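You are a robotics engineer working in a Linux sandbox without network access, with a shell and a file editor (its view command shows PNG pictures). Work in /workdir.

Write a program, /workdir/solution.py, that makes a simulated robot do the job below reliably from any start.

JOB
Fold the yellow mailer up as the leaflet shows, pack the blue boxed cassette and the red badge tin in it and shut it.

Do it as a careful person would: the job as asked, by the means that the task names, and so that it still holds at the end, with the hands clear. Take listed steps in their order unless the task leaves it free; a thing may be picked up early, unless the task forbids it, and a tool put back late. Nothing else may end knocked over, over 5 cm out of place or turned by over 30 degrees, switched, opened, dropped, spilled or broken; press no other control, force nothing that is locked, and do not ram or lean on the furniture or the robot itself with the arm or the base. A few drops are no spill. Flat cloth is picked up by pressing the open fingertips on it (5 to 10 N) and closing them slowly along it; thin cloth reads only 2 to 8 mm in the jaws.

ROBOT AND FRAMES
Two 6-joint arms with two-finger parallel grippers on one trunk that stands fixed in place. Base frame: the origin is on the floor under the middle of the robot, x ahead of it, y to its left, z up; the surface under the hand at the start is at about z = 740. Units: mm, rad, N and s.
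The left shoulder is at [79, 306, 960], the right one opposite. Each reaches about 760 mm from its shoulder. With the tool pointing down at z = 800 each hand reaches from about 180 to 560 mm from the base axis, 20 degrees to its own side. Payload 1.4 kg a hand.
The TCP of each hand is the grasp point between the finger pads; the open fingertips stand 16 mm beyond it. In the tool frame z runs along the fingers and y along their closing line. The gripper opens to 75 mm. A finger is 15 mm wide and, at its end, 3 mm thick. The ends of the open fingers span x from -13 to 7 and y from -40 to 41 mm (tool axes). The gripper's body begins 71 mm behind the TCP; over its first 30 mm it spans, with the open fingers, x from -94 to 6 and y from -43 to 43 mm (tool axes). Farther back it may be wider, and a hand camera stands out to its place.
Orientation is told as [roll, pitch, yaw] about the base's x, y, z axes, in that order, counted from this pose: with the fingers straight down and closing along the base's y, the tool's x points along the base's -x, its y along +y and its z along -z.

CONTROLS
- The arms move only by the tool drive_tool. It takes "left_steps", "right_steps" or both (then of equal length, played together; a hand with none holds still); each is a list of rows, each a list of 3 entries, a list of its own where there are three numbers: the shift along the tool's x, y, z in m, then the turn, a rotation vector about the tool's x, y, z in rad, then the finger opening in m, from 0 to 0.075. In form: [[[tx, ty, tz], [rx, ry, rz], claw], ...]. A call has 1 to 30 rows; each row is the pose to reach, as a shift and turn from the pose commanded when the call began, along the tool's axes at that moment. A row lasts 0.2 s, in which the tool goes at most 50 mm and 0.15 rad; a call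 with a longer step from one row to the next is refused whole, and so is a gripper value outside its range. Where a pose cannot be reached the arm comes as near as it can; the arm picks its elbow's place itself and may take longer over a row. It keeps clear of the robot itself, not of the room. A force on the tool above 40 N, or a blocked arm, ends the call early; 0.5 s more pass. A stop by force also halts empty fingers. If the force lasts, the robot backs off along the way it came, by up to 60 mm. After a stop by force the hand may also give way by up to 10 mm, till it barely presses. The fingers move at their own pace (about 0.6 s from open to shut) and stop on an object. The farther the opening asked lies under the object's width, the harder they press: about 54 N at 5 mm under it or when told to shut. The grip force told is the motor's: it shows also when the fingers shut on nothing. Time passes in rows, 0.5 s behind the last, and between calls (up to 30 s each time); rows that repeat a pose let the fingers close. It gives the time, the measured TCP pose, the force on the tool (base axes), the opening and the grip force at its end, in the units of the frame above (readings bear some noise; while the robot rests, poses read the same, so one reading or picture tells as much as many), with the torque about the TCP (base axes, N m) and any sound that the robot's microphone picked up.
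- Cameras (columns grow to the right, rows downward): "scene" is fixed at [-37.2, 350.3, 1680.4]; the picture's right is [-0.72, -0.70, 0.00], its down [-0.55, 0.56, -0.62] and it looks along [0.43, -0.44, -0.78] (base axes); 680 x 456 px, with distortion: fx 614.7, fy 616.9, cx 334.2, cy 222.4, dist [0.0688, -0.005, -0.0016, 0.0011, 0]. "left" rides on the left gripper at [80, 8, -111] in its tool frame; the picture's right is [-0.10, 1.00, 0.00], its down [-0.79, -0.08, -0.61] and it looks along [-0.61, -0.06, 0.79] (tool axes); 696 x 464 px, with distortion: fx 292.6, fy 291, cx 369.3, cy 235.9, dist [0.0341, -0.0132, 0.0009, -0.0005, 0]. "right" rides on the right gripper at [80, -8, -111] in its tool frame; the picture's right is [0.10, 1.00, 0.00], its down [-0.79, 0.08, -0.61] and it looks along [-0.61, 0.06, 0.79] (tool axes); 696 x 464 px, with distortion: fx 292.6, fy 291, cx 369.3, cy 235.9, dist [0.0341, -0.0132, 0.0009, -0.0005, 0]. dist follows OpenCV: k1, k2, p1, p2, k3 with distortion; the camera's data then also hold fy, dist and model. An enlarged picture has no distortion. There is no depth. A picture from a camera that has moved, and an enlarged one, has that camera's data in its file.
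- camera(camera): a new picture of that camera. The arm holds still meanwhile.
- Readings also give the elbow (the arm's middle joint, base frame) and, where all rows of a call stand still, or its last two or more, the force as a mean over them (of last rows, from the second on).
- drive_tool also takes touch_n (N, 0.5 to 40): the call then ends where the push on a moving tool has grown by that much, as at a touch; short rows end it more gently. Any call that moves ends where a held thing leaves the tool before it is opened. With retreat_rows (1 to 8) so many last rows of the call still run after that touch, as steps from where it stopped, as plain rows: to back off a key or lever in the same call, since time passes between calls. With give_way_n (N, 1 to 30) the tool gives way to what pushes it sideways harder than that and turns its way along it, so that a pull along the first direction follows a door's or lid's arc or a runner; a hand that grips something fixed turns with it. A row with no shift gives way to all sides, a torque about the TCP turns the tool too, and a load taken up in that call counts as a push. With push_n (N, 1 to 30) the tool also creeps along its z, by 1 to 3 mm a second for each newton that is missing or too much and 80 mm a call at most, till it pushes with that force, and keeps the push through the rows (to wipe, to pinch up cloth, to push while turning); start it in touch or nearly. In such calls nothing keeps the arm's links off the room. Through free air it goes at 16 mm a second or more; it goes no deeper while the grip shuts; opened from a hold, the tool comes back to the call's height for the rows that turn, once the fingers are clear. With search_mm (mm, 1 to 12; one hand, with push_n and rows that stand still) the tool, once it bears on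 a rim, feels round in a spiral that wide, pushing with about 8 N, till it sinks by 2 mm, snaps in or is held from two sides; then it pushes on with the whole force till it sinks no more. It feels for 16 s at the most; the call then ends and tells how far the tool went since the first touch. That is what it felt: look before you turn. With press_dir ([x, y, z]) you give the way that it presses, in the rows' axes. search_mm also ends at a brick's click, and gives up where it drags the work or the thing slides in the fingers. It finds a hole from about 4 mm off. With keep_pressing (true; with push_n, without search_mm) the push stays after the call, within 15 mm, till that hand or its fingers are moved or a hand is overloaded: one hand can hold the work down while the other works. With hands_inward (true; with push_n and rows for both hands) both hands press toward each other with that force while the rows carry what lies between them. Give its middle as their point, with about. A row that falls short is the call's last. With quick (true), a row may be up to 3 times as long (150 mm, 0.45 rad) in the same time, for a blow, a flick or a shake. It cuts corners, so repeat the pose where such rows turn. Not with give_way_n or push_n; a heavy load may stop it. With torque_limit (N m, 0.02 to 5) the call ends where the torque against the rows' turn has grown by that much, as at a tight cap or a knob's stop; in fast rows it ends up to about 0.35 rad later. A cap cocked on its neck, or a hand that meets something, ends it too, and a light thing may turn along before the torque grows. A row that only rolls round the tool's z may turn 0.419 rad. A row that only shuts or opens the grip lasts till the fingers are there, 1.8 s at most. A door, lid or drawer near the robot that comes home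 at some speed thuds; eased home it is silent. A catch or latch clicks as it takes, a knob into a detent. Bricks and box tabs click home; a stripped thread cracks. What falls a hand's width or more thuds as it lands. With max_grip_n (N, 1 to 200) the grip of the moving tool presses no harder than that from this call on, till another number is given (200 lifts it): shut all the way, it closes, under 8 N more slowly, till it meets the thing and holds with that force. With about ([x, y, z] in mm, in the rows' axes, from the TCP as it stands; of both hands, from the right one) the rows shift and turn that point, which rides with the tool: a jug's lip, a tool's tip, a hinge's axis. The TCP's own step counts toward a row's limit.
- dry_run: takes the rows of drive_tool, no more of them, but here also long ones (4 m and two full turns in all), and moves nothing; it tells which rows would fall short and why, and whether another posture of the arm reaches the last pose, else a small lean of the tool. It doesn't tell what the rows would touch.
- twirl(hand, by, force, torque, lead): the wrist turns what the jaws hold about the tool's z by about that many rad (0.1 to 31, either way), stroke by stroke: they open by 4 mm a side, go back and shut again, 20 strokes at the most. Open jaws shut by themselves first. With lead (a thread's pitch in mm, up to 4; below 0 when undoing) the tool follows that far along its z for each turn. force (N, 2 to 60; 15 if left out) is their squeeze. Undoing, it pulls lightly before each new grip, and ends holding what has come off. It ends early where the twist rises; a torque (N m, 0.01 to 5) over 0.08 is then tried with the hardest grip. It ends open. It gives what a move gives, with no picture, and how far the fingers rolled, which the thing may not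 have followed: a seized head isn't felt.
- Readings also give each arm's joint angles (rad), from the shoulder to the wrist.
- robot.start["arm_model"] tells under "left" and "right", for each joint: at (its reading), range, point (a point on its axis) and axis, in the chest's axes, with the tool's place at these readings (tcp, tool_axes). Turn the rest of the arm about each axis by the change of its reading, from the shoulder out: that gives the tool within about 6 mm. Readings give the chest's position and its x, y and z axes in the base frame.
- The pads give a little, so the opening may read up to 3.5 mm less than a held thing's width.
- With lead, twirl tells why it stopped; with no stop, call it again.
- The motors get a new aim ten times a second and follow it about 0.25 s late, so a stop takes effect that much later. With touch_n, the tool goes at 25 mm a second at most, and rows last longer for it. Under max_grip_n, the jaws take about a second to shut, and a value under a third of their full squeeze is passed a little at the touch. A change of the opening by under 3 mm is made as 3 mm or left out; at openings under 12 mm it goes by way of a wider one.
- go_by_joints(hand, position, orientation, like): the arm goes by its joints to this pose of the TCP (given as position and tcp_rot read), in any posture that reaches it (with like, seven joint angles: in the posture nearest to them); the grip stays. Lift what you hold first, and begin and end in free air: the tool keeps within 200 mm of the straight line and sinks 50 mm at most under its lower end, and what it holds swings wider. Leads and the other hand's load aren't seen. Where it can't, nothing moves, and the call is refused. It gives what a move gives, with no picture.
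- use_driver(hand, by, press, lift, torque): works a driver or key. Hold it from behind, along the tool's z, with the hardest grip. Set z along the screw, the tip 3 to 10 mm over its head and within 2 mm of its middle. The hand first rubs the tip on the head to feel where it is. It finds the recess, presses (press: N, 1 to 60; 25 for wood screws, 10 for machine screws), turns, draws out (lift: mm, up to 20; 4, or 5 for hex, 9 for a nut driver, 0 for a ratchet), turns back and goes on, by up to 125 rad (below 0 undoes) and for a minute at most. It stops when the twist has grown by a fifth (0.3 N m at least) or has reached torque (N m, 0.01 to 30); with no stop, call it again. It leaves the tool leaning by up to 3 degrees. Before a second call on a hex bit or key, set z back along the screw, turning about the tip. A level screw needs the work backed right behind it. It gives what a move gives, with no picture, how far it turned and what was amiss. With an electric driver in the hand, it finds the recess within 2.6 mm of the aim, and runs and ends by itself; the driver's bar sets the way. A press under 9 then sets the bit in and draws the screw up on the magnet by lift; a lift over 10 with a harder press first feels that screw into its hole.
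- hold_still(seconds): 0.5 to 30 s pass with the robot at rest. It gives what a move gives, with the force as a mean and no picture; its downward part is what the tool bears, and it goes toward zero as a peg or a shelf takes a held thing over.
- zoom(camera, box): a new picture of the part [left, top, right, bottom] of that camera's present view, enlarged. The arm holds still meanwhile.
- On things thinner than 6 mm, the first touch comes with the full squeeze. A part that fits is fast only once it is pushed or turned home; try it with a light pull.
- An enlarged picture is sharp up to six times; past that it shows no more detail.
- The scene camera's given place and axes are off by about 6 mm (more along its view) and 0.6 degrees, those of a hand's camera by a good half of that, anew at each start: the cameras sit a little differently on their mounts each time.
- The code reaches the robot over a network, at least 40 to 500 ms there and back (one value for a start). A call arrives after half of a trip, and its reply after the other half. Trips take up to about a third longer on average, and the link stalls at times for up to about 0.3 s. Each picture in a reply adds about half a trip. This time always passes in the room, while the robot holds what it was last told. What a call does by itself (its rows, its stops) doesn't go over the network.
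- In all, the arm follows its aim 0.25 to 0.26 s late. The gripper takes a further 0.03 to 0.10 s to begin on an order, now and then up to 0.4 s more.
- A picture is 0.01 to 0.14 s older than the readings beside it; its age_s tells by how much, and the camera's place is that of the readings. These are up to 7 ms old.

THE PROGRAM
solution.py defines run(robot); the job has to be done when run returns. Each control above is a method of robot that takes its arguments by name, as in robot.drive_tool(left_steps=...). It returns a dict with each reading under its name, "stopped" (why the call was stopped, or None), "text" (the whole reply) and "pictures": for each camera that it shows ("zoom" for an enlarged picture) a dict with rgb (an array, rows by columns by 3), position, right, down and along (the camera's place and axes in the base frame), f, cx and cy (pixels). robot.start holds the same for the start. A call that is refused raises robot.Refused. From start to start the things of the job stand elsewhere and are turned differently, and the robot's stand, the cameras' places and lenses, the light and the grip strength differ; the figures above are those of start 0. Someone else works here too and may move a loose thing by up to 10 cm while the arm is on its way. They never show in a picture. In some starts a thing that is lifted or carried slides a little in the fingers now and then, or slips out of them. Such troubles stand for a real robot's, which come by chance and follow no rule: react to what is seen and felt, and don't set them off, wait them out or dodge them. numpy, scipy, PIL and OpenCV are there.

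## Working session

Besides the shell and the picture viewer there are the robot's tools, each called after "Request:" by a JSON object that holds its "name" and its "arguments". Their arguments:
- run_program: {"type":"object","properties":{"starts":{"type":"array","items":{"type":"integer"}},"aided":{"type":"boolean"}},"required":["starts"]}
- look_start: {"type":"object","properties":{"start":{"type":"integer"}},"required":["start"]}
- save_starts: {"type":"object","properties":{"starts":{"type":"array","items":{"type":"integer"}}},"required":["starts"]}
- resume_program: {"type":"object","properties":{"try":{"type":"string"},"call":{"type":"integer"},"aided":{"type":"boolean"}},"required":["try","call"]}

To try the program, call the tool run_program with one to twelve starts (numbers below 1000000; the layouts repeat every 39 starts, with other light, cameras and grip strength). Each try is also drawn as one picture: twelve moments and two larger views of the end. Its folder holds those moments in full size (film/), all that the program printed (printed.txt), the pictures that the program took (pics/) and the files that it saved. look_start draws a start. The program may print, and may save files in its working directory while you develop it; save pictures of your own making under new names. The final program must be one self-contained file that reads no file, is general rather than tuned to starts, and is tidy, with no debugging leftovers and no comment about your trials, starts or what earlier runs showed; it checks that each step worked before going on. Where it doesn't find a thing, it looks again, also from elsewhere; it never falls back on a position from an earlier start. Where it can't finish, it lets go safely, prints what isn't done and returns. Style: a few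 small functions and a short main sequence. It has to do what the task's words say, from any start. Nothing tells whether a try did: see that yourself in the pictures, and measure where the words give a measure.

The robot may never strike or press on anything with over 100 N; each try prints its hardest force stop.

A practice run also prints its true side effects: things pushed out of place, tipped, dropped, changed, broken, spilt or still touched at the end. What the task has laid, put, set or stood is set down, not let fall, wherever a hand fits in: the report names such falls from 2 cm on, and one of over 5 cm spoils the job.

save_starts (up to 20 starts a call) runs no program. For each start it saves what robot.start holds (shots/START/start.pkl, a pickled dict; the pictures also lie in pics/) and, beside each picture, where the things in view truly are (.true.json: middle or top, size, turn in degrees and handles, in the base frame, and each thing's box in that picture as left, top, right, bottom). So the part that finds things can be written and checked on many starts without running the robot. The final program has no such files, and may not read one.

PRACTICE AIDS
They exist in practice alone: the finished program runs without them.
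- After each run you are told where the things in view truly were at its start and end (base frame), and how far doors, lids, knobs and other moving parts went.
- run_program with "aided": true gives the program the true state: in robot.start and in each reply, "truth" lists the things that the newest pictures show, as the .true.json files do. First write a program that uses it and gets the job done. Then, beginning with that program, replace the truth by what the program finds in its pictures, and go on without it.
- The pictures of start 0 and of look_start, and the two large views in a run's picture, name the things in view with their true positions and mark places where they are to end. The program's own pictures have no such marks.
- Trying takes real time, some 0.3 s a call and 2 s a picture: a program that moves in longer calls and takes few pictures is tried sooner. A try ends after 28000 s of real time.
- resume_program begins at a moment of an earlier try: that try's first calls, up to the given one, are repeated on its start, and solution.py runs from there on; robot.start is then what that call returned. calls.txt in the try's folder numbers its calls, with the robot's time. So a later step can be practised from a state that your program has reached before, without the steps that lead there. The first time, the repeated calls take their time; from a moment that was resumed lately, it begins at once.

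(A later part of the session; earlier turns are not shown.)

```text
truly, at the end (base frame, mm): yellow mailer right wall top middle [380.0, -83.0, 803.0], turned to 84.4 degrees (shut 90.0, open 0.0); yellow mailer left wall top middle [385.0, 77.0, 802.0], turned to 91.2 degrees (shut 90.0, open 0.0); cassette stand middle [394.0, 234.0, 750.0], turned -87.0 degrees; yellow mailer left outer wall middle [385.0, 81.0, 772.0], turned to 89.5 degrees (shut 90.0, open 0.0); yellow mailer right outer wall middle [380.0, -86.0, 772.0], turned to 89.6 degrees (shut 90.0, open 0.0); yellow mailer right inner wall middle [380.0, -79.0, 773.0], turned to 94.9 degrees (shut 90.0, open 0.0); yellow mailer left inner wall middle [384.0, 73.0, 772.0], turned to 88.1 degrees (shut 90.0, open 0.0); yellow mailer right lid wing middle [381.0, -73.0, 778.0], turned to 96.2 degrees (shut 90.0, open 0.0); yellow mailer left lid wing middle [385.0, 67.0, 778.0], turned to 96.1 degrees (shut 90.0, open 0.0); yellow mailer lid middle [383.0, -3.0, 800.0], turned to 91.3 degrees (shut 90.0, open 0.0); yellow mailer front wall middle [328.0, -2.0, 772.0], turned to 89.2 degrees (shut 90.0, open 0.0); yellow mailer tuck flap middle [331.0, -2.0, 771.0], turned to 88.3 degrees (shut 90.0, open 0.0); yellow mailer back wall middle [436.0, -4.0, 772.0], turned to 91.2 degrees (shut 90.0, open 0.0)
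truly, parts that move: yellow mailer right back ear turns from 90 (shut) to 0 (open) degrees: 0 at the start, -57 to 151.8 on the way, 89.5 at the end; yellow mailer right wall top turns from 90 (shut) to 0 (open) degrees: 0 at the start, -0.2 to 98.6 on the way, 84.4 at the end; yellow mailer right outer wall turns from 90 (shut) to 0 (open) degrees: -0 at the start, -0.1 to 90.7 on the way, 89.6 at the end; yellow mailer right inner wall turns from 90 (shut) to 0 (open) degrees: 0 at the start, 0 to 107.9 on the way, 94.9 at the end; yellow mailer left front ear turns from 90 (shut) to 0 (open) degrees: -0 at the start, -25.2 to 157.1 on the way, 89.5 at the end; yellow mailer front wall turns from 90 (shut) to 0 (open) degrees: 0 at the start, 0 to 145.4 on the way, 89.2 at the end; yellow mailer right lid wing turns from 90 (shut) to 0 (open) degrees: 0 at the start, -0.1 to 162.7 on the way, 96.2 at the end; yellow mailer back wall turns from 90 (shut) to 0 (open) degrees: -0 at the start, -0 to 154.5 on the way, 91.2 at the end
DONE 1174.5

start 48: the program ran to its end; ended at 1157 s after 594 calls; force stops 0; side effects: blue boxed cassette was let fall 4 cm into its place; picture: runs/069_start48/film.png
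truly, at the start (base frame, mm): yellow mailer middle [363.0, 49.0, 741.0], turned -86.0 degrees; blue boxed cassette middle [443.0, 321.0, 783.0], turned -93.0 degrees; yellow mailer inside top [367.0, 49.0, 743.0], turned -86.0 degrees; red badge tin middle [386.0, -299.0, 749.0], turned 174.0 degrees; yellow mailer right front ear middle [287.0, -60.0, 741.0], turned to -0.0 degrees (shut 90.0, open 0.0); yellow mailer right outer wall middle [371.0, -65.0, 741.0], turned to -0.0 degrees (shut 90.0, open 0.0); yellow mailer right wall top middle [373.0, -99.0, 741.0], turned to 0.0 degrees (shut 90.0, open 0.0); yellow mailer right inner wall middle [375.0, -132.0, 741.0], turned to 0.0 degrees (shut 90.0, open 0.0); yellow mailer front wall middle [279.0, 43.0, 741.0], turned to 0.0 degrees (shut 90.0, open 0.0); order slip middle [520.0, 780.0, 880.0], its own corners [[415.0, 854.0, 880.0], [415.0, 706.0, 880.0], [625.0, 706.0, 880.0], [625.0, 854.0, 880.0]], 99% lying open; yellow mailer right back ear middle [453.0, -49.0, 741.0], turned to 0.0 degrees (shut 90.0, open 0.0); cassette stand middle [443.0, 321.0, 750.0], turned -93.0 degrees; yellow mailer left front ear middle [274.0, 147.0, 741.0], turned to -0.0 degrees (shut 90.0, open 0.0); yellow mailer back wall middle [448.0, 54.0, 741.0], turned to -0.0 degrees (shut 90.0, open 0.0); yellow mailer left outer wall middle [356.0, 162.0, 741.0], turned to -0.0 degrees (shut 90.0, open 0.0); yellow mailer left inner wall middle [351.0, 229.0, 741.0], turned to 0.0 degrees (shut 90.0, open 0.0)
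truly, at the end (base frame, mm): yellow mailer middle [374.0, 7.0, 741.0], turned -89.0 degrees; blue boxed cassette middle [382.0, 315.0, 759.0], turned -78.0 degrees; yellow mailer inside top [378.0, 8.0, 743.0], turned -89.0 degrees; red badge tin middle [380.0, -375.0, 749.0], turned 171.0 degrees; cassette stand middle [445.0, 321.0, 750.0], turned -93.0 degrees; yellow mailer left lid wing middle [457.0, 103.0, 846.0], turned to -1.4 degrees (shut 90.0, open 0.0); yellow mailer left wall top middle [372.0, 88.0, 803.0], turned to 90.1 degrees (shut 90.0, open 0.0); yellow mailer left outer wall middle [372.0, 91.0, 772.0], turned to 89.5 degrees (shut 90.0, open 0.0); yellow mailer left back ear middle [403.0, 88.0, 771.0], turned to 89.5 degrees (shut 90.0, open 0.0); yellow mailer left inner wall middle [372.0, 84.0, 773.0], turned to 89.2 degrees (shut 90.0, open 0.0); yellow mailer lid middle [458.0, 9.0, 846.0], turned to -33.6 degrees (shut 90.0, open 0.0); yellow mailer tuck flap middle [491.0, 9.0, 916.0], turned to 26.6 degrees (shut 90.0, open 0.0); yellow mailer right wall top middle [375.0, -73.0, 803.0], turned to 87.7 degrees (shut 90.0, open 0.0); yellow mailer right lid wing middle [460.0, -85.0, 846.0], turned to 0.1 degrees (shut 90.0, open 0.0); yellow mailer right outer wall middle [375.0, -76.0, 772.0], turned to 89.6 degrees (shut 90.0, open 0.0); yellow mailer back wall middle [428.0, 8.0, 772.0], turned to 89.3 degrees (shut 90.0, open 0.0)
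truly, parts that move: yellow mailer right front ear turns from 90 (shut) to 0 (open) degrees: -0 at the start, -23 to 160.4 on the way, 89.6 at the end; yellow mailer right outer wall turns from 90 (shut) to 0 (open) degrees: -0 at the start, -0.1 to 90.8 on the way, 89.6 at the end; yellow mailer right wall top turns from 90 (shut) to 0 (open) degrees: 0 at the start, -0.1 to 97.5 on the way, 87.7 at the end; yellow mailer right inner wall turns from 90 (shut) to 0 (open) degrees: 0 at the start, -0.1 to 108 on the way, 91.8 at the end; yellow mailer front wall turns from 90 (shut) to 0 (open) degrees: 0 at the start, 0 to 144.6 on the way, 89.3 at the end; yellow mailer right back ear turns from 90 (shut) to 0 (open) degrees: 0 at the start, -60.3 to 147 on the way, 89.5 at the end; yellow mailer left front ear turns from 90 (shut) to 0 (open) degrees: -0 at the start, -23 to 159.7 on the way, 89.5 at the end; yellow mailer back wall turns from 90 (shut) to 0 (open) degrees: -0 at the start, -0.1 to 155.5 on the way, 89.3 at the end
Stopped: the fingers missed the cassette. Not done: packing the cassette

start 51: the program ran to its end; ended at 1373 s after 728 calls; force stops 0; side effects: none; picture: runs/069_start51/film.png
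truly, at the start (base frame, mm): yellow mailer middle [349.0, 81.0, 741.0], turned -126.0 degrees; blue boxed cassette middle [390.0, 349.0, 783.0], turned -87.0 degrees; yellow mailer inside top [352.0, 78.0, 743.0], turned -126.0 degrees; red badge tin middle [408.0, -276.0, 749.0], turned 169.0 degrees; yellow mailer left front ear middle [342.0, 213.0, 741.0], turned to -0.0 degrees (shut 90.0, open 0.0); yellow mailer right wall top middle [263.0, -39.0, 741.0], turned to 0.0 degrees (shut 90.0, open 0.0); yellow mailer right inner wall middle [243.0, -66.0, 741.0], turned to 0.0 degrees (shut 90.0, open 0.0); yellow mailer right outer wall middle [282.0, -12.0, 741.0], turned to -0.0 degrees (shut 90.0, open 0.0); yellow mailer front wall middle [281.0, 130.0, 741.0], turned to 0.0 degrees (shut 90.0, open 0.0); yellow mailer left outer wall middle [416.0, 173.0, 741.0], turned to -0.0 degrees (shut 90.0, open 0.0); yellow mailer right back ear middle [356.0, -52.0, 741.0], turned to 0.0 degrees (shut 90.0, open 0.0); yellow mailer left wall top middle [435.0, 201.0, 741.0], turned to 0.0 degrees (shut 90.0, open 0.0); cassette stand middle [390.0, 349.0, 750.0], turned -87.0 degrees; yellow mailer left inner wall middle [455.0, 228.0, 741.0], turned to 0.0 degrees (shut 90.0, open 0.0); yellow mailer right front ear middle [221.0, 45.0, 741.0], turned to -0.0 degrees (shut 90.0, open 0.0); yellow mailer right lid wing middle [430.0, -94.0, 741.0], turned to 0.0 degrees (shut 90.0, open 0.0)
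truly, at the end (base frame, mm): yellow mailer left wall top middle [393.0, 77.0, 803.0], turned to 81.2 degrees (shut 90.0, open 0.0); yellow mailer right wall top middle [388.0, -84.0, 803.0], turned to 89.0 degrees (shut 90.0, open 0.0); yellow mailer left outer wall middle [393.0, 80.0, 772.0], turned to 89.6 degrees (shut 90.0, open 0.0); yellow mailer right outer wall middle [388.0, -87.0, 772.0], turned to 89.5 degrees (shut 90.0, open 0.0); yellow mailer left inner wall middle [392.0, 73.0, 774.0], turned to 98.1 degrees (shut 90.0, open 0.0); yellow mailer left lid wing middle [393.0, 66.0, 778.0], turned to 96.1 degrees (shut 90.0, open 0.0); yellow mailer right inner wall middle [388.0, -80.0, 773.0], turned to 90.3 degrees (shut 90.0, open 0.0); yellow mailer right lid wing middle [389.0, -73.0, 778.0], turned to 96.1 degrees (shut 90.0, open 0.0); yellow mailer lid middle [391.0, -4.0, 800.0], turned to 91.4 degrees (shut 90.0, open 0.0); yellow mailer front wall middle [336.0, -2.0, 772.0], turned to 89.3 degrees (shut 90.0, open 0.0); yellow mailer tuck flap middle [339.0, -2.0, 771.0], turned to 88.2 degrees (shut 90.0, open 0.0); cassette stand middle [391.0, 349.0, 750.0], turned -86.0 degrees; yellow mailer back wall middle [444.0, -5.0, 772.0], turned to 91.2 degrees (shut 90.0, open 0.0)
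truly, parts that move: yellow mailer left front ear turns from 90 (shut) to 0 (open) degrees: -0 at the start, -27.9 to 163.5 on the way, 89.5 at the end; yellow mailer right wall top turns from 90 (shut) to 0 (open) degrees: 0 at the start, -0.4 to 98.7 on the way, 89 at the end; yellow mailer right inner wall turns from 90 (shut) to 0 (open) degrees: 0 at the start, 0 to 105.1 on the way, 90.3 at the end; yellow mailer right outer wall turns from 90 (shut) to 0 (open) degrees: -0 at the start, -0.1 to 90.8 on the way, 89.5 at the end; yellow mailer front wall turns from 90 (shut) to 0 (open) degrees: 0 at the start, 0 to 147 on the way, 89.3 at the end; yellow mailer left outer wall turns from 90 (shut) to 0 (open) degrees: -0 at the start, -0.2 to 90.7 on the way, 89.6 at the end; yellow mailer right back ear turns from 90 (shut) to 0 (open) degrees: 0 at the start, -50 to 155.1 on the way, 89.5 at the end; yellow mailer left wall top turns from 90 (shut) to 0 (open) degrees: 0 at the start, -0.5 to 98.8 on the way, 81.2 at the end
DONE 1372.8

start 52: the program ran to its end; ended at 1383 s after 758 calls; force stops 0; side effects: none; picture: runs/069_start52/film.png
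truly, at the start (base frame, mm): yellow mailer middle [407.0, 22.0, 741.0], turned -157.0 degrees; blue boxed cassette middle [438.0, 248.0, 783.0], turned -88.0 degrees; yellow mailer inside top [409.0, 19.0, 743.0], turned -157.0 degrees; red badge tin middle [407.0, -373.0, 749.0], turned -175.0 degrees; yellow mailer right back ear middle [344.0, -95.0, 741.0], turned to 0.0 degrees (shut 90.0, open 0.0); yellow mailer right lid wing middle [386.0, -169.0, 741.0], turned to 0.0 degrees (shut 90.0, open 0.0); yellow mailer right wall top middle [271.0, -35.0, 741.0], turned to 0.0 degrees (shut 90.0, open 0.0); yellow mailer right inner wall middle [240.0, -48.0, 741.0], turned to 0.0 degrees (shut 90.0, open 0.0); yellow mailer right outer wall middle [302.0, -22.0, 741.0], turned to -0.0 degrees (shut 90.0, open 0.0); yellow mailer back wall middle [440.0, -56.0, 741.0], turned to -0.0 degrees (shut 90.0, open 0.0); yellow mailer lid middle [473.0, -132.0, 741.0], turned to -0.0 degrees (shut 90.0, open 0.0); yellow mailer right front ear middle [279.0, 58.0, 741.0], turned to -0.0 degrees (shut 90.0, open 0.0); yellow mailer tuck flap middle [504.0, -205.0, 741.0], turned to -0.0 degrees (shut 90.0, open 0.0); yellow mailer front wall middle [374.0, 100.0, 741.0], turned to 0.0 degrees (shut 90.0, open 0.0); cassette stand middle [438.0, 248.0, 750.0], turned -88.0 degrees; yellow mailer left back ear middle [535.0, -14.0, 741.0], turned to 0.0 degrees (shut 90.0, open 0.0)
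truly, at the end (base frame, mm): yellow mailer left wall top middle [381.0, 77.0, 803.0], turned to 83.3 degrees (shut 90.0, open 0.0); yellow mailer right wall top middle [374.0, -84.0, 803.0], turned to 89.7 degrees (shut 90.0, open 0.0); yellow mailer left outer wall middle [381.0, 80.0, 772.0], turned to 89.6 degrees (shut 90.0, open 0.0); yellow mailer right outer wall middle [374.0, -87.0, 772.0], turned to 89.5 degrees (shut 90.0, open 0.0); yellow mailer left lid wing middle [381.0, 69.0, 778.0], turned to 89.0 degrees (shut 90.0, open 0.0); yellow mailer left inner wall middle [380.0, 73.0, 773.0], turned to 96.0 degrees (shut 90.0, open 0.0); yellow mailer right inner wall middle [374.0, -80.0, 773.0], turned to 89.7 degrees (shut 90.0, open 0.0); yellow mailer right lid wing middle [376.0, -73.0, 778.0], turned to 96.2 degrees (shut 90.0, open 0.0); cassette stand middle [439.0, 248.0, 750.0], turned -88.0 degrees; yellow mailer lid middle [378.0, -3.0, 800.0], turned to 91.3 degrees (shut 90.0, open 0.0); yellow mailer front wall middle [323.0, -1.0, 772.0], turned to 89.2 degrees (shut 90.0, open 0.0); yellow mailer tuck flap middle [326.0, -1.0, 771.0], turned to 88.3 degrees (shut 90.0, open 0.0); yellow mailer back wall middle [431.0, -5.0, 772.0], turned to 91.2 degrees (shut 90.0, open 0.0)
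truly, parts that move: yellow mailer right back ear turns from 90 (shut) to 0 (open) degrees: 0 at the start, -56.7 to 152.9 on the way, 89.5 at the end; yellow mailer right lid wing turns from 90 (shut) to 0 (open) degrees: 0 at the start, -0.1 to 162.2 on the way, 96.2 at the end; yellow mailer right wall top turns from 90 (shut) to 0 (open) degrees: 0 at the start, -1.9 to 98.7 on the way, 89.7 at the end; yellow mailer right inner wall turns from 90 (shut) to 0 (open) degrees: 0 at the start, -0.1 to 101.5 on the way, 89.7 at the end; yellow mailer right outer wall turns from 90 (shut) to 0 (open) degrees: -0 at the start, -0.3 to 90.7 on the way, 89.5 at the end; yellow mailer back wall turns from 90 (shut) to 0 (open) degrees: -0 at the start, -0.1 to 154.8 on the way, 91.2 at the end; yellow mailer lid turns from 90 (shut) to 0 (open) degrees: -0 at the start, -55.4 to 91.3 on the way, 91.3 at the end; yellow mailer right front ear turns from 90 (shut) to 0 (open) degrees: -0 at the start, -27.5 to 166.1 on the way, 89.6 at the end
DONE 1382.8

start 54: the program ran to its end; ended at 1215 s after 716 calls; force stops 0; side effects: none; picture: runs/069_start54/film.png
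truly, at the start (base frame, mm): yellow mailer middle [406.0, -122.0, 741.0], turned 36.0 degrees; blue boxed cassette middle [392.0, 268.0, 783.0], turned -90.0 degrees; yellow mailer inside top [403.0, -119.0, 743.0], turned 36.0 degrees; red badge tin middle [368.0, -374.0, 749.0], turned -173.0 degrees; yellow mailer right lid wing middle [384.0, 69.0, 741.0], turned to 0.0 degrees (shut 90.0, open 0.0); yellow mailer tuck flap middle [261.0, 78.0, 741.0], turned to -0.0 degrees (shut 90.0, open 0.0); yellow mailer lid middle [308.0, 14.0, 741.0], turned to -0.0 degrees (shut 90.0, open 0.0); yellow mailer right back ear middle [441.0, 6.0, 741.0], turned to 0.0 degrees (shut 90.0, open 0.0); yellow mailer back wall middle [356.0, -54.0, 741.0], turned to -0.0 degrees (shut 90.0, open 0.0); yellow mailer left lid wing middle [231.0, -41.0, 741.0], turned to 0.0 degrees (shut 90.0, open 0.0); cassette stand middle [392.0, 268.0, 750.0], turned -90.0 degrees; yellow mailer left back ear middle [273.0, -116.0, 741.0], turned to 0.0 degrees (shut 90.0, open 0.0); yellow mailer right outer wall middle [498.0, -55.0, 741.0], turned to -0.0 degrees (shut 90.0, open 0.0); yellow mailer right wall top middle [525.0, -36.0, 741.0], turned to 0.0 degrees (shut 90.0, open 0.0); yellow mailer right inner wall middle [552.0, -16.0, 741.0], turned to 0.0 degrees (shut 90.0, open 0.0); yellow mailer left outer wall middle [313.0, -189.0, 741.0], turned to -0.0 degrees (shut 90.0, open 0.0)
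truly, at the end (base frame, mm): yellow mailer right wall top middle [386.0, -78.0, 803.0], turned to 84.5 degrees (shut 90.0, open 0.0); yellow mailer left wall top middle [386.0, 82.0, 803.0], turned to 87.8 degrees (shut 90.0, open 0.0); yellow mailer left outer wall middle [386.0, 85.0, 772.0], turned to 89.6 degrees (shut 90.0, open 0.0); yellow mailer right outer wall middle [386.0, -82.0, 772.0], turned to 89.6 degrees (shut 90.0, open 0.0); yellow mailer right inner wall middle [386.0, -74.0, 773.0], turned to 94.8 degrees (shut 90.0, open 0.0); yellow mailer left inner wall middle [386.0, 79.0, 773.0], turned to 92.4 degrees (shut 90.0, open 0.0); yellow mailer left lid wing middle [387.0, 72.0, 778.0], turned to 94.9 degrees (shut 90.0, open 0.0); yellow mailer right lid wing middle [387.0, -68.0, 778.0], turned to 96.2 degrees (shut 90.0, open 0.0); cassette stand middle [394.0, 268.0, 750.0], turned -90.0 degrees; yellow mailer lid middle [386.0, 2.0, 800.0], turned to 91.3 degrees (shut 90.0, open 0.0); yellow mailer front wall middle [332.0, 2.0, 772.0], turned to 89.2 degrees (shut 90.0, open 0.0); yellow mailer tuck flap middle [335.0, 2.0, 771.0], turned to 88.3 degrees (shut 90.0, open 0.0); yellow mailer back wall middle [439.0, 2.0, 772.0], turned to 91.2 degrees (shut 90.0, open 0.0)
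truly, parts that move: yellow mailer right lid wing turns from 90 (shut) to 0 (open) degrees: 0 at the start, -0.2 to 162.1 on the way, 96.2 at the end; yellow mailer tuck flap turns from 90 (shut) to 0 (open) degrees: -0 at the start, -0.1 to 132.1 on the way, 88.3 at the end; yellow mailer lid turns from 90 (shut) to 0 (open) degrees: -0 at the start, -54.9 to 91.3 on the way, 91.3 at the end; yellow mailer right back ear turns from 90 (shut) to 0 (open) degrees: 0 at the start, -54.3 to 156.8 on the way, 89.5 at the end; yellow mailer back wall turns from 90 (shut) to 0 (open) degrees: -0 at the start, -0 to 153.6 on the way, 91.2 at the end; yellow mailer left lid wing turns from 90 (shut) to 0 (open) degrees: 0 at the start, 0 to 159 on the way, 94.9 at the end; yellow mailer left back ear turns from 90 (shut) to 0 (open) degrees: 0 at the start, -54.3 to 149.1 on the way, 89.5 at the end; yellow mailer right outer wall turns from 90 (shut) to 0 (open) degrees: -0 at the start, -0.1 to 90.7 on the way, 89.6 at the end
DONE 1214.9

start 56: the program ran to its end; ended at 1221 s after 682 calls; force stops 0; side effects: none; picture: runs/069_start56/film.png
truly, at the start (base frame, mm): yellow mailer middle [438.0, 22.0, 741.0], turned 37.0 degrees; blue boxed cassette middle [420.0, 410.0, 783.0], turned -90.0 degrees; yellow mailer inside top [436.0, 25.0, 743.0], turned 37.0 degrees; red badge tin middle [420.0, -220.0, 749.0], turned 177.0 degrees; yellow mailer left wall top middle [320.0, -68.0, 741.0], turned to 0.0 degrees (shut 90.0, open 0.0); yellow mailer left inner wall middle [294.0, -88.0, 741.0], turned to 0.0 degrees (shut 90.0, open 0.0); yellow mailer left outer wall middle [347.0, -47.0, 741.0], turned to -0.0 degrees (shut 90.0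, open 0.0); yellow mailer tuck flap middle [289.0, 218.0, 741.0], turned to -0.0 degrees (shut 90.0, open 0.0); yellow mailer lid middle [337.0, 155.0, 741.0], turned to -0.0 degrees (shut 90.0, open 0.0); yellow mailer left front ear middle [406.0, -107.0, 741.0], turned to -0.0 degrees (shut 90.0, open 0.0); yellow mailer right lid wing middle [411.0, 213.0, 741.0], turned to 0.0 degrees (shut 90.0, open 0.0); yellow mailer left back ear middle [305.0, 25.0, 741.0], turned to 0.0 degrees (shut 90.0, open 0.0); yellow mailer left lid wing middle [261.0, 98.0, 741.0], turned to 0.0 degrees (shut 90.0, open 0.0); yellow mailer back wall middle [387.0, 89.0, 741.0], turned to -0.0 degrees (shut 90.0, open 0.0); yellow mailer front wall middle [489.0, -45.0, 741.0], turned to 0.0 degrees (shut 90.0, open 0.0); yellow mailer right back ear middle [470.0, 151.0, 741.0], turned to 0.0 degrees (shut 90.0, open 0.0)
truly, at the end (base frame, mm): yellow mailer right wall top middle [372.0, -80.0, 803.0], turned to 89.1 degrees (shut 90.0, open 0.0); yellow mailer left wall top middle [382.0, 80.0, 803.0], turned to 88.2 degrees (shut 90.0, open 0.0); yellow mailer right outer wall middle [372.0, -83.0, 772.0], turned to 89.5 degrees (shut 90.0, open 0.0); yellow mailer left outer wall middle [382.0, 83.0, 772.0], turned to 89.6 degrees (shut 90.0, open 0.0); yellow mailer right inner wall middle [372.0, -76.0, 773.0], turned to 90.2 degrees (shut 90.0, open 0.0); yellow mailer right lid wing middle [373.0, -69.0, 778.0], turned to 96.1 degrees (shut 90.0, open 0.0); yellow mailer left inner wall middle [381.0, 77.0, 773.0], turned to 91.7 degrees (shut 90.0, open 0.0); yellow mailer left lid wing middle [382.0, 70.0, 778.0], turned to 95.6 degrees (shut 90.0, open 0.0); yellow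 mailer lid middle [377.0, 0.0, 800.0], turned to 91.3 degrees (shut 90.0, open 0.0); yellow mailer front wall middle [322.0, 3.0, 772.0], turned to 89.2 degrees (shut 90.0, open 0.0); yellow mailer tuck flap middle [325.0, 3.0, 771.0], turned to 88.3 degrees (shut 90.0, open 0.0); yellow mailer back wall middle [430.0, -3.0, 772.0], turned to 91.2 degrees (shut 90.0, open 0.0); cassette stand middle [421.0, 410.0, 750.0], turned -90.0 degrees
truly, parts that move: yellow mailer left wall top turns from 90 (shut) to 0 (open) degrees: 0 at the start, -0.3 to 99 on the way, 88.2 at the end; yellow mailer left inner wall turns from 90 (shut) to 0 (open) degrees: 0 at the start, 0 to 105.5 on the way, 91.7 at the end; yellow mailer left outer wall turns from 90 (shut) to 0 (open) degrees: -0 at the start, -0.1 to 90.7 on the way, 89.6 at the end; yellow mailer tuck flap turns from 90 (shut) to 0 (open) degrees: -0 at the start, -0 to 134.5 on the way, 88.3 at the end; yellow mailer lid turns from 90 (shut) to 0 (open) degrees: -0 at the start, -54.2 to 91.3 on the way, 91.3 at the end; yellow mailer left front ear turns from 90 (shut) to 0 (open) degrees: -0 at the start, -27.9 to 160.9 on the way, 89.5 at the end; yellow mailer right lid wing turns from 90 (shut) to 0 (open) degrees: 0 at the start, -0.1 to 161.2 on the way, 96.1 at the end; yellow mailer left back ear turns from 90 (shut) to 0 (open) degrees: 0 at the start, -55.8 to 150.5 on the way, 89.5 at the end
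DONE 1220.6

start 41: the program ran to its end; ended at 1358 s after 748 calls; force stops 1, the hardest at 40 N; side effects: none; picture: runs/069_start41/film.png
truly, at the start (base frame, mm): yellow mailer middle [376.0, 76.0, 741.0], turned -71.0 degrees; blue boxed cassette middle [451.0, 380.0, 783.0], turned -90.0 degrees; yellow mailer inside top [380.0, 77.0, 743.0], turned -71.0 degrees; red badge tin middle [403.0, -278.0, 749.0], turned 153.0 degrees; yellow mailer right front ear middle [330.0, -49.0, 741.0], turned to -0.0 degrees (shut 90.0, open 0.0); yellow mailer front wall middle [296.0, 49.0, 741.0], turned to 0.0 degrees (shut 90.0, open 0.0); yellow mailer right outer wall middle [412.0, -32.0, 741.0], turned to -0.0 degrees (shut 90.0, open 0.0); yellow mailer right wall top middle [423.0, -64.0, 741.0], turned to 0.0 degrees (shut 90.0, open 0.0); yellow mailer right inner wall middle [433.0, -96.0, 741.0], turned to 0.0 degrees (shut 90.0, open 0.0); yellow mailer left front ear middle [264.0, 148.0, 741.0], turned to -0.0 degrees (shut 90.0, open 0.0); cassette stand middle [451.0, 380.0, 750.0], turned -90.0 degrees; yellow mailer right back ear middle [488.0, 4.0, 741.0], turned to 0.0 degrees (shut 90.0, open 0.0); yellow mailer back wall middle [456.0, 103.0, 741.0], turned to -0.0 degrees (shut 90.0, open 0.0); yellow mailer left outer wall middle [339.0, 184.0, 741.0], turned to -0.0 degrees (shut 90.0, open 0.0); order slip middle [520.0, 830.0, 880.0], its own corners [[415.0, 904.0, 880.0], [415.0, 756.0, 880.0], [625.0, 756.0, 880.0], [625.0, 904.0, 880.0]], 99% lying open; yellow mailer left wall top middle [329.0, 216.0, 741.0], turned to 0.0 degrees (shut 90.0, open 0.0)
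truly, at the end (base frame, mm): yellow mailer middle [444.0, -63.0, 741.0], turned -92.0 degrees; yellow mailer inside top [448.0, -63.0, 743.0], turned -92.0 degrees; red badge tin middle [401.0, -413.0, 749.0], turned 153.0 degrees; yellow mailer left front ear middle [415.0, 18.0, 772.0], turned to 90.0 degrees (shut 90.0, open 0.0); yellow mailer left back ear middle [479.0, 16.0, 772.0], turned to 89.9 degrees (shut 90.0, open 0.0); yellow mailer front wall middle [388.0, -61.0, 772.0], turned to 87.0 degrees (shut 90.0, open 0.0); yellow mailer left outer wall middle [448.0, 51.0, 742.0], turned to 0.0 degrees (shut 90.0, open 0.0); yellow mailer left lid wing middle [534.0, 28.0, 846.0], turned to -0.2 degrees (shut 90.0, open 0.0); yellow mailer left wall top middle [449.0, 85.0, 742.0], turned to 0.0 degrees (shut 90.0, open 0.0); yellow mailer right lid wing middle [528.0, -160.0, 846.0], turned to -1.4 degrees (shut 90.0, open 0.0); yellow mailer right inner wall middle [441.0, -152.0, 801.0], turned to 70.0 degrees (shut 90.0, open 0.0); yellow mailer back wall middle [500.0, -65.0, 772.0], turned to 86.5 degrees (shut 90.0, open 0.0); yellow mailer left inner wall middle [450.0, 116.0, 752.0], turned to 19.8 degrees (shut 90.0, open 0.0); yellow mailer lid middle [531.0, -66.0, 846.0], turned to -30.5 degrees (shut 90.0, open 0.0); yellow mailer right wall top middle [440.0, -182.0, 794.0], turned to 49.5 degrees (shut 90.0, open 0.0); yellow mailer tuck flap middle [565.0, -67.0, 916.0], turned to 23.9 degrees (shut 90.0, open 0.0)
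truly, parts that move: yellow mailer right front ear turns from 90 (shut) to 0 (open) degrees: -0 at the start, -25.2 to 161.7 on the way, 92.4 at the end; yellow mailer front wall turns from 90 (shut) to 0 (open) degrees: 0 at the start, 0 to 145.4 on the way, 87 at the end; yellow mailer right outer wall turns from 90 (shut) to 0 (open) degrees: -0 at the start, -0.1 to 92.4 on the way, 52.9 at the end; yellow mailer right wall top turns from 90 (shut) to 0 (open) degrees: 0 at the start, -0.8 to 90.7 on the way, 49.5 at the end; yellow mailer right inner wall turns from 90 (shut) to 0 (open) degrees: 0 at the start, 0 to 121.2 on the way, 70 at the end; yellow mailer left front ear turns from 90 (shut) to 0 (open) degrees: -0 at the start, -25.2 to 156.5 on the way, 90 at the end; yellow mailer right back ear turns from 90 (shut) to 0 (open) degrees: 0 at the start, -55.3 to 161.5 on the way, 92.6 at the end; yellow mailer back wall turns from 90 (shut) to 0 (open) degrees: -0 at the start, -0 to 154 on the way, 86.5 at the end
Stopped: the tabs do not click into their slots. Not done: rolling the right wall

start 78: the program ran to its end; ended at 1209 s after 688 calls; force stops 0; side effects: none; picture: runs/069_start78/film.png
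truly, at the start (base frame, mm): yellow mailer middle [363.0, -133.0, 741.0], turned -58.0 degrees; blue boxed cassette middle [447.0, 196.0, 783.0], turned -91.0 degrees; yellow mailer inside top [367.0, -130.0, 743.0], turned -58.0 degrees; red badge tin middle [370.0, -445.0, 749.0], turned -152.0 degrees; yellow mailer right front ear middle [347.0, -264.0, 741.0], turned to -0.0 degrees (shut 90.0, open 0.0); yellow mailer front wall middle [292.0, -177.0, 741.0], turned to 0.0 degrees (shut 90.0, open 0.0); yellow mailer right outer wall middle [423.0, -229.0, 741.0], turned to -0.0 degrees (shut 90.0, open 0.0); yellow mailer right wall top middle [441.0, -258.0, 741.0], turned to 0.0 degrees (shut 90.0, open 0.0); yellow mailer right inner wall middle [459.0, -286.0, 741.0], turned to 0.0 degrees (shut 90.0, open 0.0); cassette stand middle [447.0, 196.0, 750.0], turned -91.0 degrees; yellow mailer left front ear middle [238.0, -88.0, 741.0], turned to -0.0 degrees (shut 90.0, open 0.0); yellow mailer right back ear middle [489.0, -177.0, 741.0], turned to 0.0 degrees (shut 90.0, open 0.0); yellow mailer left outer wall middle [303.0, -36.0, 741.0], turned to -0.0 degrees (shut 90.0, open 0.0); yellow mailer back wall middle [435.0, -88.0, 741.0], turned to -0.0 degrees (shut 90.0, open 0.0); order slip middle [520.0, 680.0, 880.0], its own corners [[415.0, 754.0, 880.0], [415.0, 606.0, 880.0], [625.0, 606.0, 880.0], [625.0, 754.0, 880.0]], 99% lying open; yellow mailer left wall top middle [285.0, -7.0, 741.0], turned to 0.0 degrees (shut 90.0, open 0.0)
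truly, at the end (base frame, mm): yellow mailer left wall top middle [374.0, 82.0, 802.0], turned to 92.0 degrees (shut 90.0, open 0.0); yellow mailer right wall top middle [376.0, -78.0, 803.0], turned to 85.7 degrees (shut 90.0, open 0.0); yellow mailer left outer wall middle [374.0, 86.0, 772.0], turned to 89.6 degrees (shut 90.0, open 0.0); yellow mailer right outer wall middle [376.0, -82.0, 772.0], turned to 89.6 degrees (shut 90.0, open 0.0); yellow mailer left inner wall middle [374.0, 78.0, 772.0], turned to 87.4 degrees (shut 90.0, open 0.0); yellow mailer left lid wing middle [375.0, 72.0, 778.0], turned to 96.1 degrees (shut 90.0, open 0.0); yellow mailer right inner wall middle [376.0, -74.0, 773.0], turned to 93.7 degrees (shut 90.0, open 0.0); yellow mailer right lid wing middle [377.0, -68.0, 778.0], turned to 96.0 degrees (shut 90.0, open 0.0); cassette stand middle [448.0, 196.0, 750.0], turned -91.0 degrees; yellow mailer lid middle [375.0, 2.0, 800.0], turned to 91.3 degrees (shut 90.0, open 0.0); yellow mailer front wall middle [320.0, 1.0, 772.0], turned to 89.2 degrees (shut 90.0, open 0.0); yellow mailer tuck flap middle [323.0, 1.0, 771.0], turned to 88.3 degrees (shut 90.0, open 0.0); yellow mailer back wall middle [428.0, 3.0, 772.0], turned to 91.2 degrees (shut 90.0, open 0.0)
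truly, parts that move: yellow mailer right front ear turns from 90 (shut) to 0 (open) degrees: -0 at the start, -29.8 to 163.3 on the way, 89.5 at the end; yellow mailer front wall turns from 90 (shut) to 0 (open) degrees: 0 at the start, 0 to 147.4 on the way, 89.2 at the end; yellow mailer right outer wall turns from 90 (shut) to 0 (open) degrees: -0 at the start, -0.1 to 91.2 on the way, 89.6 at the end; yellow mailer right wall top turns from 90 (shut) to 0 (open) degrees: 0 at the start, -0.8 to 98.3 on the way, 85.7 at the end; yellow mailer right inner wall turns from 90 (shut) to 0 (open) degrees: 0 at the start, 0 to 106 on the way, 93.7 at the end; yellow mailer left front ear turns from 90 (shut) to 0 (open) degrees: -0 at the start, -29.8 to 156.4 on the way, 89.5 at the end; yellow mailer right back ear turns from 90 (shut) to 0 (open) degrees: 0 at the start, -44.8 to 155.2 on the way, 89.5 at the end; yellow mailer left outer wall turns from 90 (shut) to 0 (open) degrees: -0 at the start, -0.1 to 90.7 on the way, 89.6 at the end
DONE 1208.3

start 50: the program ran to its end; ended at 1157 s after 659 calls; force stops 1, the hardest at 53 N; side effects: none; picture: runs/069_start50/film.png
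truly, at the start (base frame, mm): yellow mailer middle [430.0, 15.0, 741.0], turned -125.0 degrees; blue boxed cassette middle [484.0, 333.0, 783.0], turned -92.0 degrees; yellow mailer inside top [434.0, 12.0, 743.0], turned -125.0 degrees; red badge tin middle [458.0, -343.0, 749.0], turned 165.0 degrees; yellow mailer right inner wall middle [326.0, -134.0, 741.0], turned to 0.0 degrees (shut 90.0, open 0.0); yellow mailer right wall top middle [345.0, -106.0, 741.0], turned to 0.0 degrees (shut 90.0, open 0.0); yellow mailer right outer wall middle [365.0, -79.0, 741.0], turned to -0.0 degrees (shut 90.0, open 0.0); yellow mailer right front ear middle [303.0, -22.0, 741.0], turned to -0.0 degrees (shut 90.0, open 0.0); yellow mailer right back ear middle [439.0, -118.0, 741.0], turned to 0.0 degrees (shut 90.0, open 0.0); yellow mailer front wall middle [362.0, 63.0, 741.0], turned to 0.0 degrees (shut 90.0, open 0.0); yellow mailer left front ear middle [422.0, 147.0, 741.0], turned to -0.0 degrees (shut 90.0, open 0.0); yellow mailer back wall middle [500.0, -34.0, 741.0], turned to -0.0 degrees (shut 90.0, open 0.0); yellow mailer right lid wing middle [513.0, -159.0, 741.0], turned to 0.0 degrees (shut 90.0, open 0.0); yellow mailer left outer wall middle [496.0, 108.0, 741.0], turned to -0.0 degrees (shut 90.0, open 0.0); yellow mailer left wall top middle [515.0, 136.0, 741.0], turned to 0.0 degrees (shut 90.0, open 0.0); yellow mailer lid middle [567.0, -82.0, 741.0], turned to -0.0 degrees (shut 90.0, open 0.0)
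truly, at the end (base frame, mm): yellow mailer middle [354.0, 39.0, 741.0], turned -130.0 degrees; blue boxed cassette middle [376.0, 38.0, 751.0], turned -130.0 degrees; red badge tin middle [375.0, 21.0, 769.0], turned 166.0 degrees; yellow mailer right lid wing middle [318.0, -30.0, 844.0], turned to 77.2 degrees (shut 90.0, open 0.0); yellow mailer right wall top middle [303.0, -22.0, 803.0], turned to 90.0 degrees (shut 90.0, open 0.0); yellow mailer left lid wing middle [411.0, 83.0, 844.0], turned to 96.0 degrees (shut 90.0, open 0.0); yellow mailer left wall top middle [406.0, 101.0, 803.0], turned to 81.7 degrees (shut 90.0, open 0.0); yellow mailer left front ear middle [382.0, 121.0, 771.0], turned to 89.5 degrees (shut 90.0, open 0.0); yellow mailer tuck flap middle [350.0, 44.0, 888.0], turned to 95.8 degrees (shut 90.0, open 0.0); yellow mailer right outer wall middle [301.0, -25.0, 772.0], turned to 89.5 degrees (shut 90.0, open 0.0); yellow mailer right inner wall middle [306.0, -19.0, 773.0], turned to 89.3 degrees (shut 90.0, open 0.0); yellow mailer left outer wall middle [408.0, 104.0, 772.0], turned to 89.6 degrees (shut 90.0, open 0.0); yellow mailer left inner wall middle [403.0, 98.0, 774.0], turned to 97.5 degrees (shut 90.0, open 0.0); yellow mailer lid middle [383.0, 16.0, 851.0], turned to 22.3 degrees (shut 90.0, open 0.0); yellow mailer front wall middle [313.0, 74.0, 772.0], turned to 89.3 degrees (shut 90.0, open 0.0); yellow mailer back wall middle [397.0, 5.0, 772.0], turned to 88.7 degrees (shut 90.0, open 0.0)
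truly, parts that move: yellow mailer right inner wall turns from 90 (shut) to 0 (open) degrees: 0 at the start, 0 to 101.2 on the way, 89.3 at the end; yellow mailer right wall top turns from 90 (shut) to 0 (open) degrees: 0 at the start, -0.5 to 98.7 on the way, 90 at the end; yellow mailer right outer wall turns from 90 (shut) to 0 (open) degrees: -0 at the start, -0.1 to 90.7 on the way, 89.5 at the end; yellow mailer right front ear turns from 90 (shut) to 0 (open) degrees: -0 at the start, -24.9 to 164.2 on the way, 89.5 at the end; yellow mailer right back ear turns from 90 (shut) to 0 (open) degrees: 0 at the start, -55.4 to 154.7 on the way, 89.5 at the end; yellow mailer front wall turns from 90 (shut) to 0 (open) degrees: 0 at the start, 0 to 145.3 on the way, 89.3 at the end; yellow mailer left front ear turns from 90 (shut) to 0 (open) degrees: -0 at the start, -24.9 to 155.2 on the way, 89.5 at the end; yellow mailer back wall turns from 90 (shut) to 0 (open) degrees: -0 at the start, -0 to 153.9 on the way, 88.7 at the end
Stopped: stopped in row 3 (right hand): the force on the tool passed its limit at 53 N (the readings are from after the stop) (hand on the robot's body); the commanded pose is now the measured one. Not done: shutting the lid
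```

```bash
cd /workdir && cp -r dev bak/dev_069 && wc -l dev/*.py && for s in 44 45 48 41 50 51 52; do echo "== $s"; grep -E "PROBLEM|FORCE|NOT FOUND" runs/069_start$s/log.txt | cut -c1-220; done
```

```text
   225 dev/a_geom.py
   400 dev/b_vision.py
    20 dev/base0.py
   159 dev/c_rig.py
   495 dev/d_fold.py
   196 dev/dbg.py
   314 dev/e_pack.py
   111 dev/f_main.py
    64 dev/flat.py
     5 dev/head.py
    28 dev/kin.py
    85 dev/mock.py
    48 dev/off.py
     7 dev/rect.py
    39 dev/x1.py
    48 dev/x2.py
    18 dev/x3.py
    18 dev/x4.py
    15 dev/x5.py
    10 dev/x6.py
    28 dev/x_common.py
    11 dev/x_track.py
  2344 total
== 44
   [372] row 23 (right hand): FORCE 45 N  | 
   [380] row 7 (right hand): FORCE 42 N  | 
   [388] row 15 (right hand): FORCE 42 N  | 
== 45
[534] look r NOT FOUND [0, 0] 0s box [390. -10. -97.] err [ 241. -307.   60.] TILT 136
[534] PROBLEM the mailer does not look as it should survey:808 < is_packed:1345 < pack_tin:1409 t=1027.2
[541] look lr NOT FOUND [0, 0] 1s box [390. -10. -97.] err [ 241. -307.   60.] TILT 136
[542] look lr NOT FOUND [0, 0] 0s box [ 185. -230. -192.] err [  36. -527.  -35.] TILT 136
[542] PROBLEM the right hand cannot reach [ 140. -497.  984.] readings_for:679 < swing:729 < stand_back:801 < find_mailer:1602 t=1034.9
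[549] look lr NOT FOUND [0, 0] 1s box [ 185. -230. -192.] err [  36. -527.  -35.] TILT 136
[550] look lr NOT FOUND [0, 0] 0s box [ -35. -450. -170.] err [-184. -747.  -13.] TILT 136
[550] PROBLEM the right hand cannot reach [ -80. -717.  984.] readings_for:679 < swing:729 < stand_back:801 < find_mailer:1602 t=1048.5
[554] PROBLEM the right hand cannot reach [ -75. -638.  915.] readings_for:679 < swing:729 < stand_back:801 < find_mailer:1602 t=1059.2
[558] PROBLEM the right hand cannot reach [ -75. -638.  915.] readings_for:679 < swing:729 < stand_back:801 < find_mailer:1602 t=1064.2
== 48
[510] PROBLEM stopped in row 7 (left hand): the held thing left the tool;  pack_cassette:1381 t=1013.4
[535] PROBLEM the fingers missed the cassette take:1332 < pack_cassette:1373 t=1056.3
[553] PROBLEM the fingers missed the cassette take:1332 < pack_cassette:1373 t=1087.2
[571] PROBLEM the fingers missed the cassette take:1332 < pack_cassette:1373 t=1117.8
[589] PROBLEM the fingers missed the cassette take:1332 < pack_cassette:1373 t=1148.4
== 41
[103] look r NOT FOUND [20, 27] 1s box [ 313. -122.  -83.] err [27. 18. -7.] innR 20/37!
[103] PROBLEM the mailer does not look as it should survey:808 < pinch_up:985 < lift_flaps:997 t=148.4
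[457] PROBLEM the tabs do not click into their slots press_home:1231 < roll_side:1209 < roll_right:1269 t=802.3
   [490] row 30 (right hand): FORCE 40 N  | 
[528] PROBLEM the tabs do not click into their slots press_home:1231 < roll_side:1209 < roll_right:1269 t=936.2
[599] PROBLEM the tabs do not click into their slots press_home:1231 < roll_side:1209 < roll_right:1269 t=1073.5
[671] PROBLEM the tabs do not click into their slots press_home:1231 < roll_side:1209 < roll_right:1269 t=1211.8
[742] PROBLEM the tabs do not click into their slots press_home:1231 < roll_side:1209 < roll_right:1269 t=1349.2
== 50
[572] PROBLEM the lid springs open shut_lid:1582 t=1043.8
[607] PROBLEM the lid does not come down tuck_in:1551 < lower_lid:1556 < shut_lid:1580 t=1090.0
[623] PROBLEM the left hand cannot reach [316.  53. 981.] readings_for:679 < swing:729 < tuck_in:1541 < lower_lid:1556 < shut_lid:1580 t=1116.7
[641] PROBLEM the left hand cannot reach [318.  54. 981.] readings_for:679 < swing:729 < tuck_in:1541 < lower_lid:1556 < shut_lid:1580 t=1135.7
   [654] row 3 (right hand): FORCE 53 N  (hand on the robot's body) | 
[654] PROBLEM stopped in row 3 (right hand): the force on the tool passed  back_up:1502 < tuck_in:1533 < lower_lid:1556 < shut_lid:1580 t=1150.7
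== 51
[455] PROBLEM the inner wall does not come down roll_side:1206 < roll_left:1278 t=841.3
[494] PROBLEM the inner wall does not come down roll_side:1206 < roll_left:1278 t=921.6
== 52
[641] PROBLEM the lid springs open shut_lid:1582 t=1190.7
[680] PROBLEM the lid does not come down tuck_in:1551 < lower_lid:1556 < shut_lid:1580 t=1246.0
```

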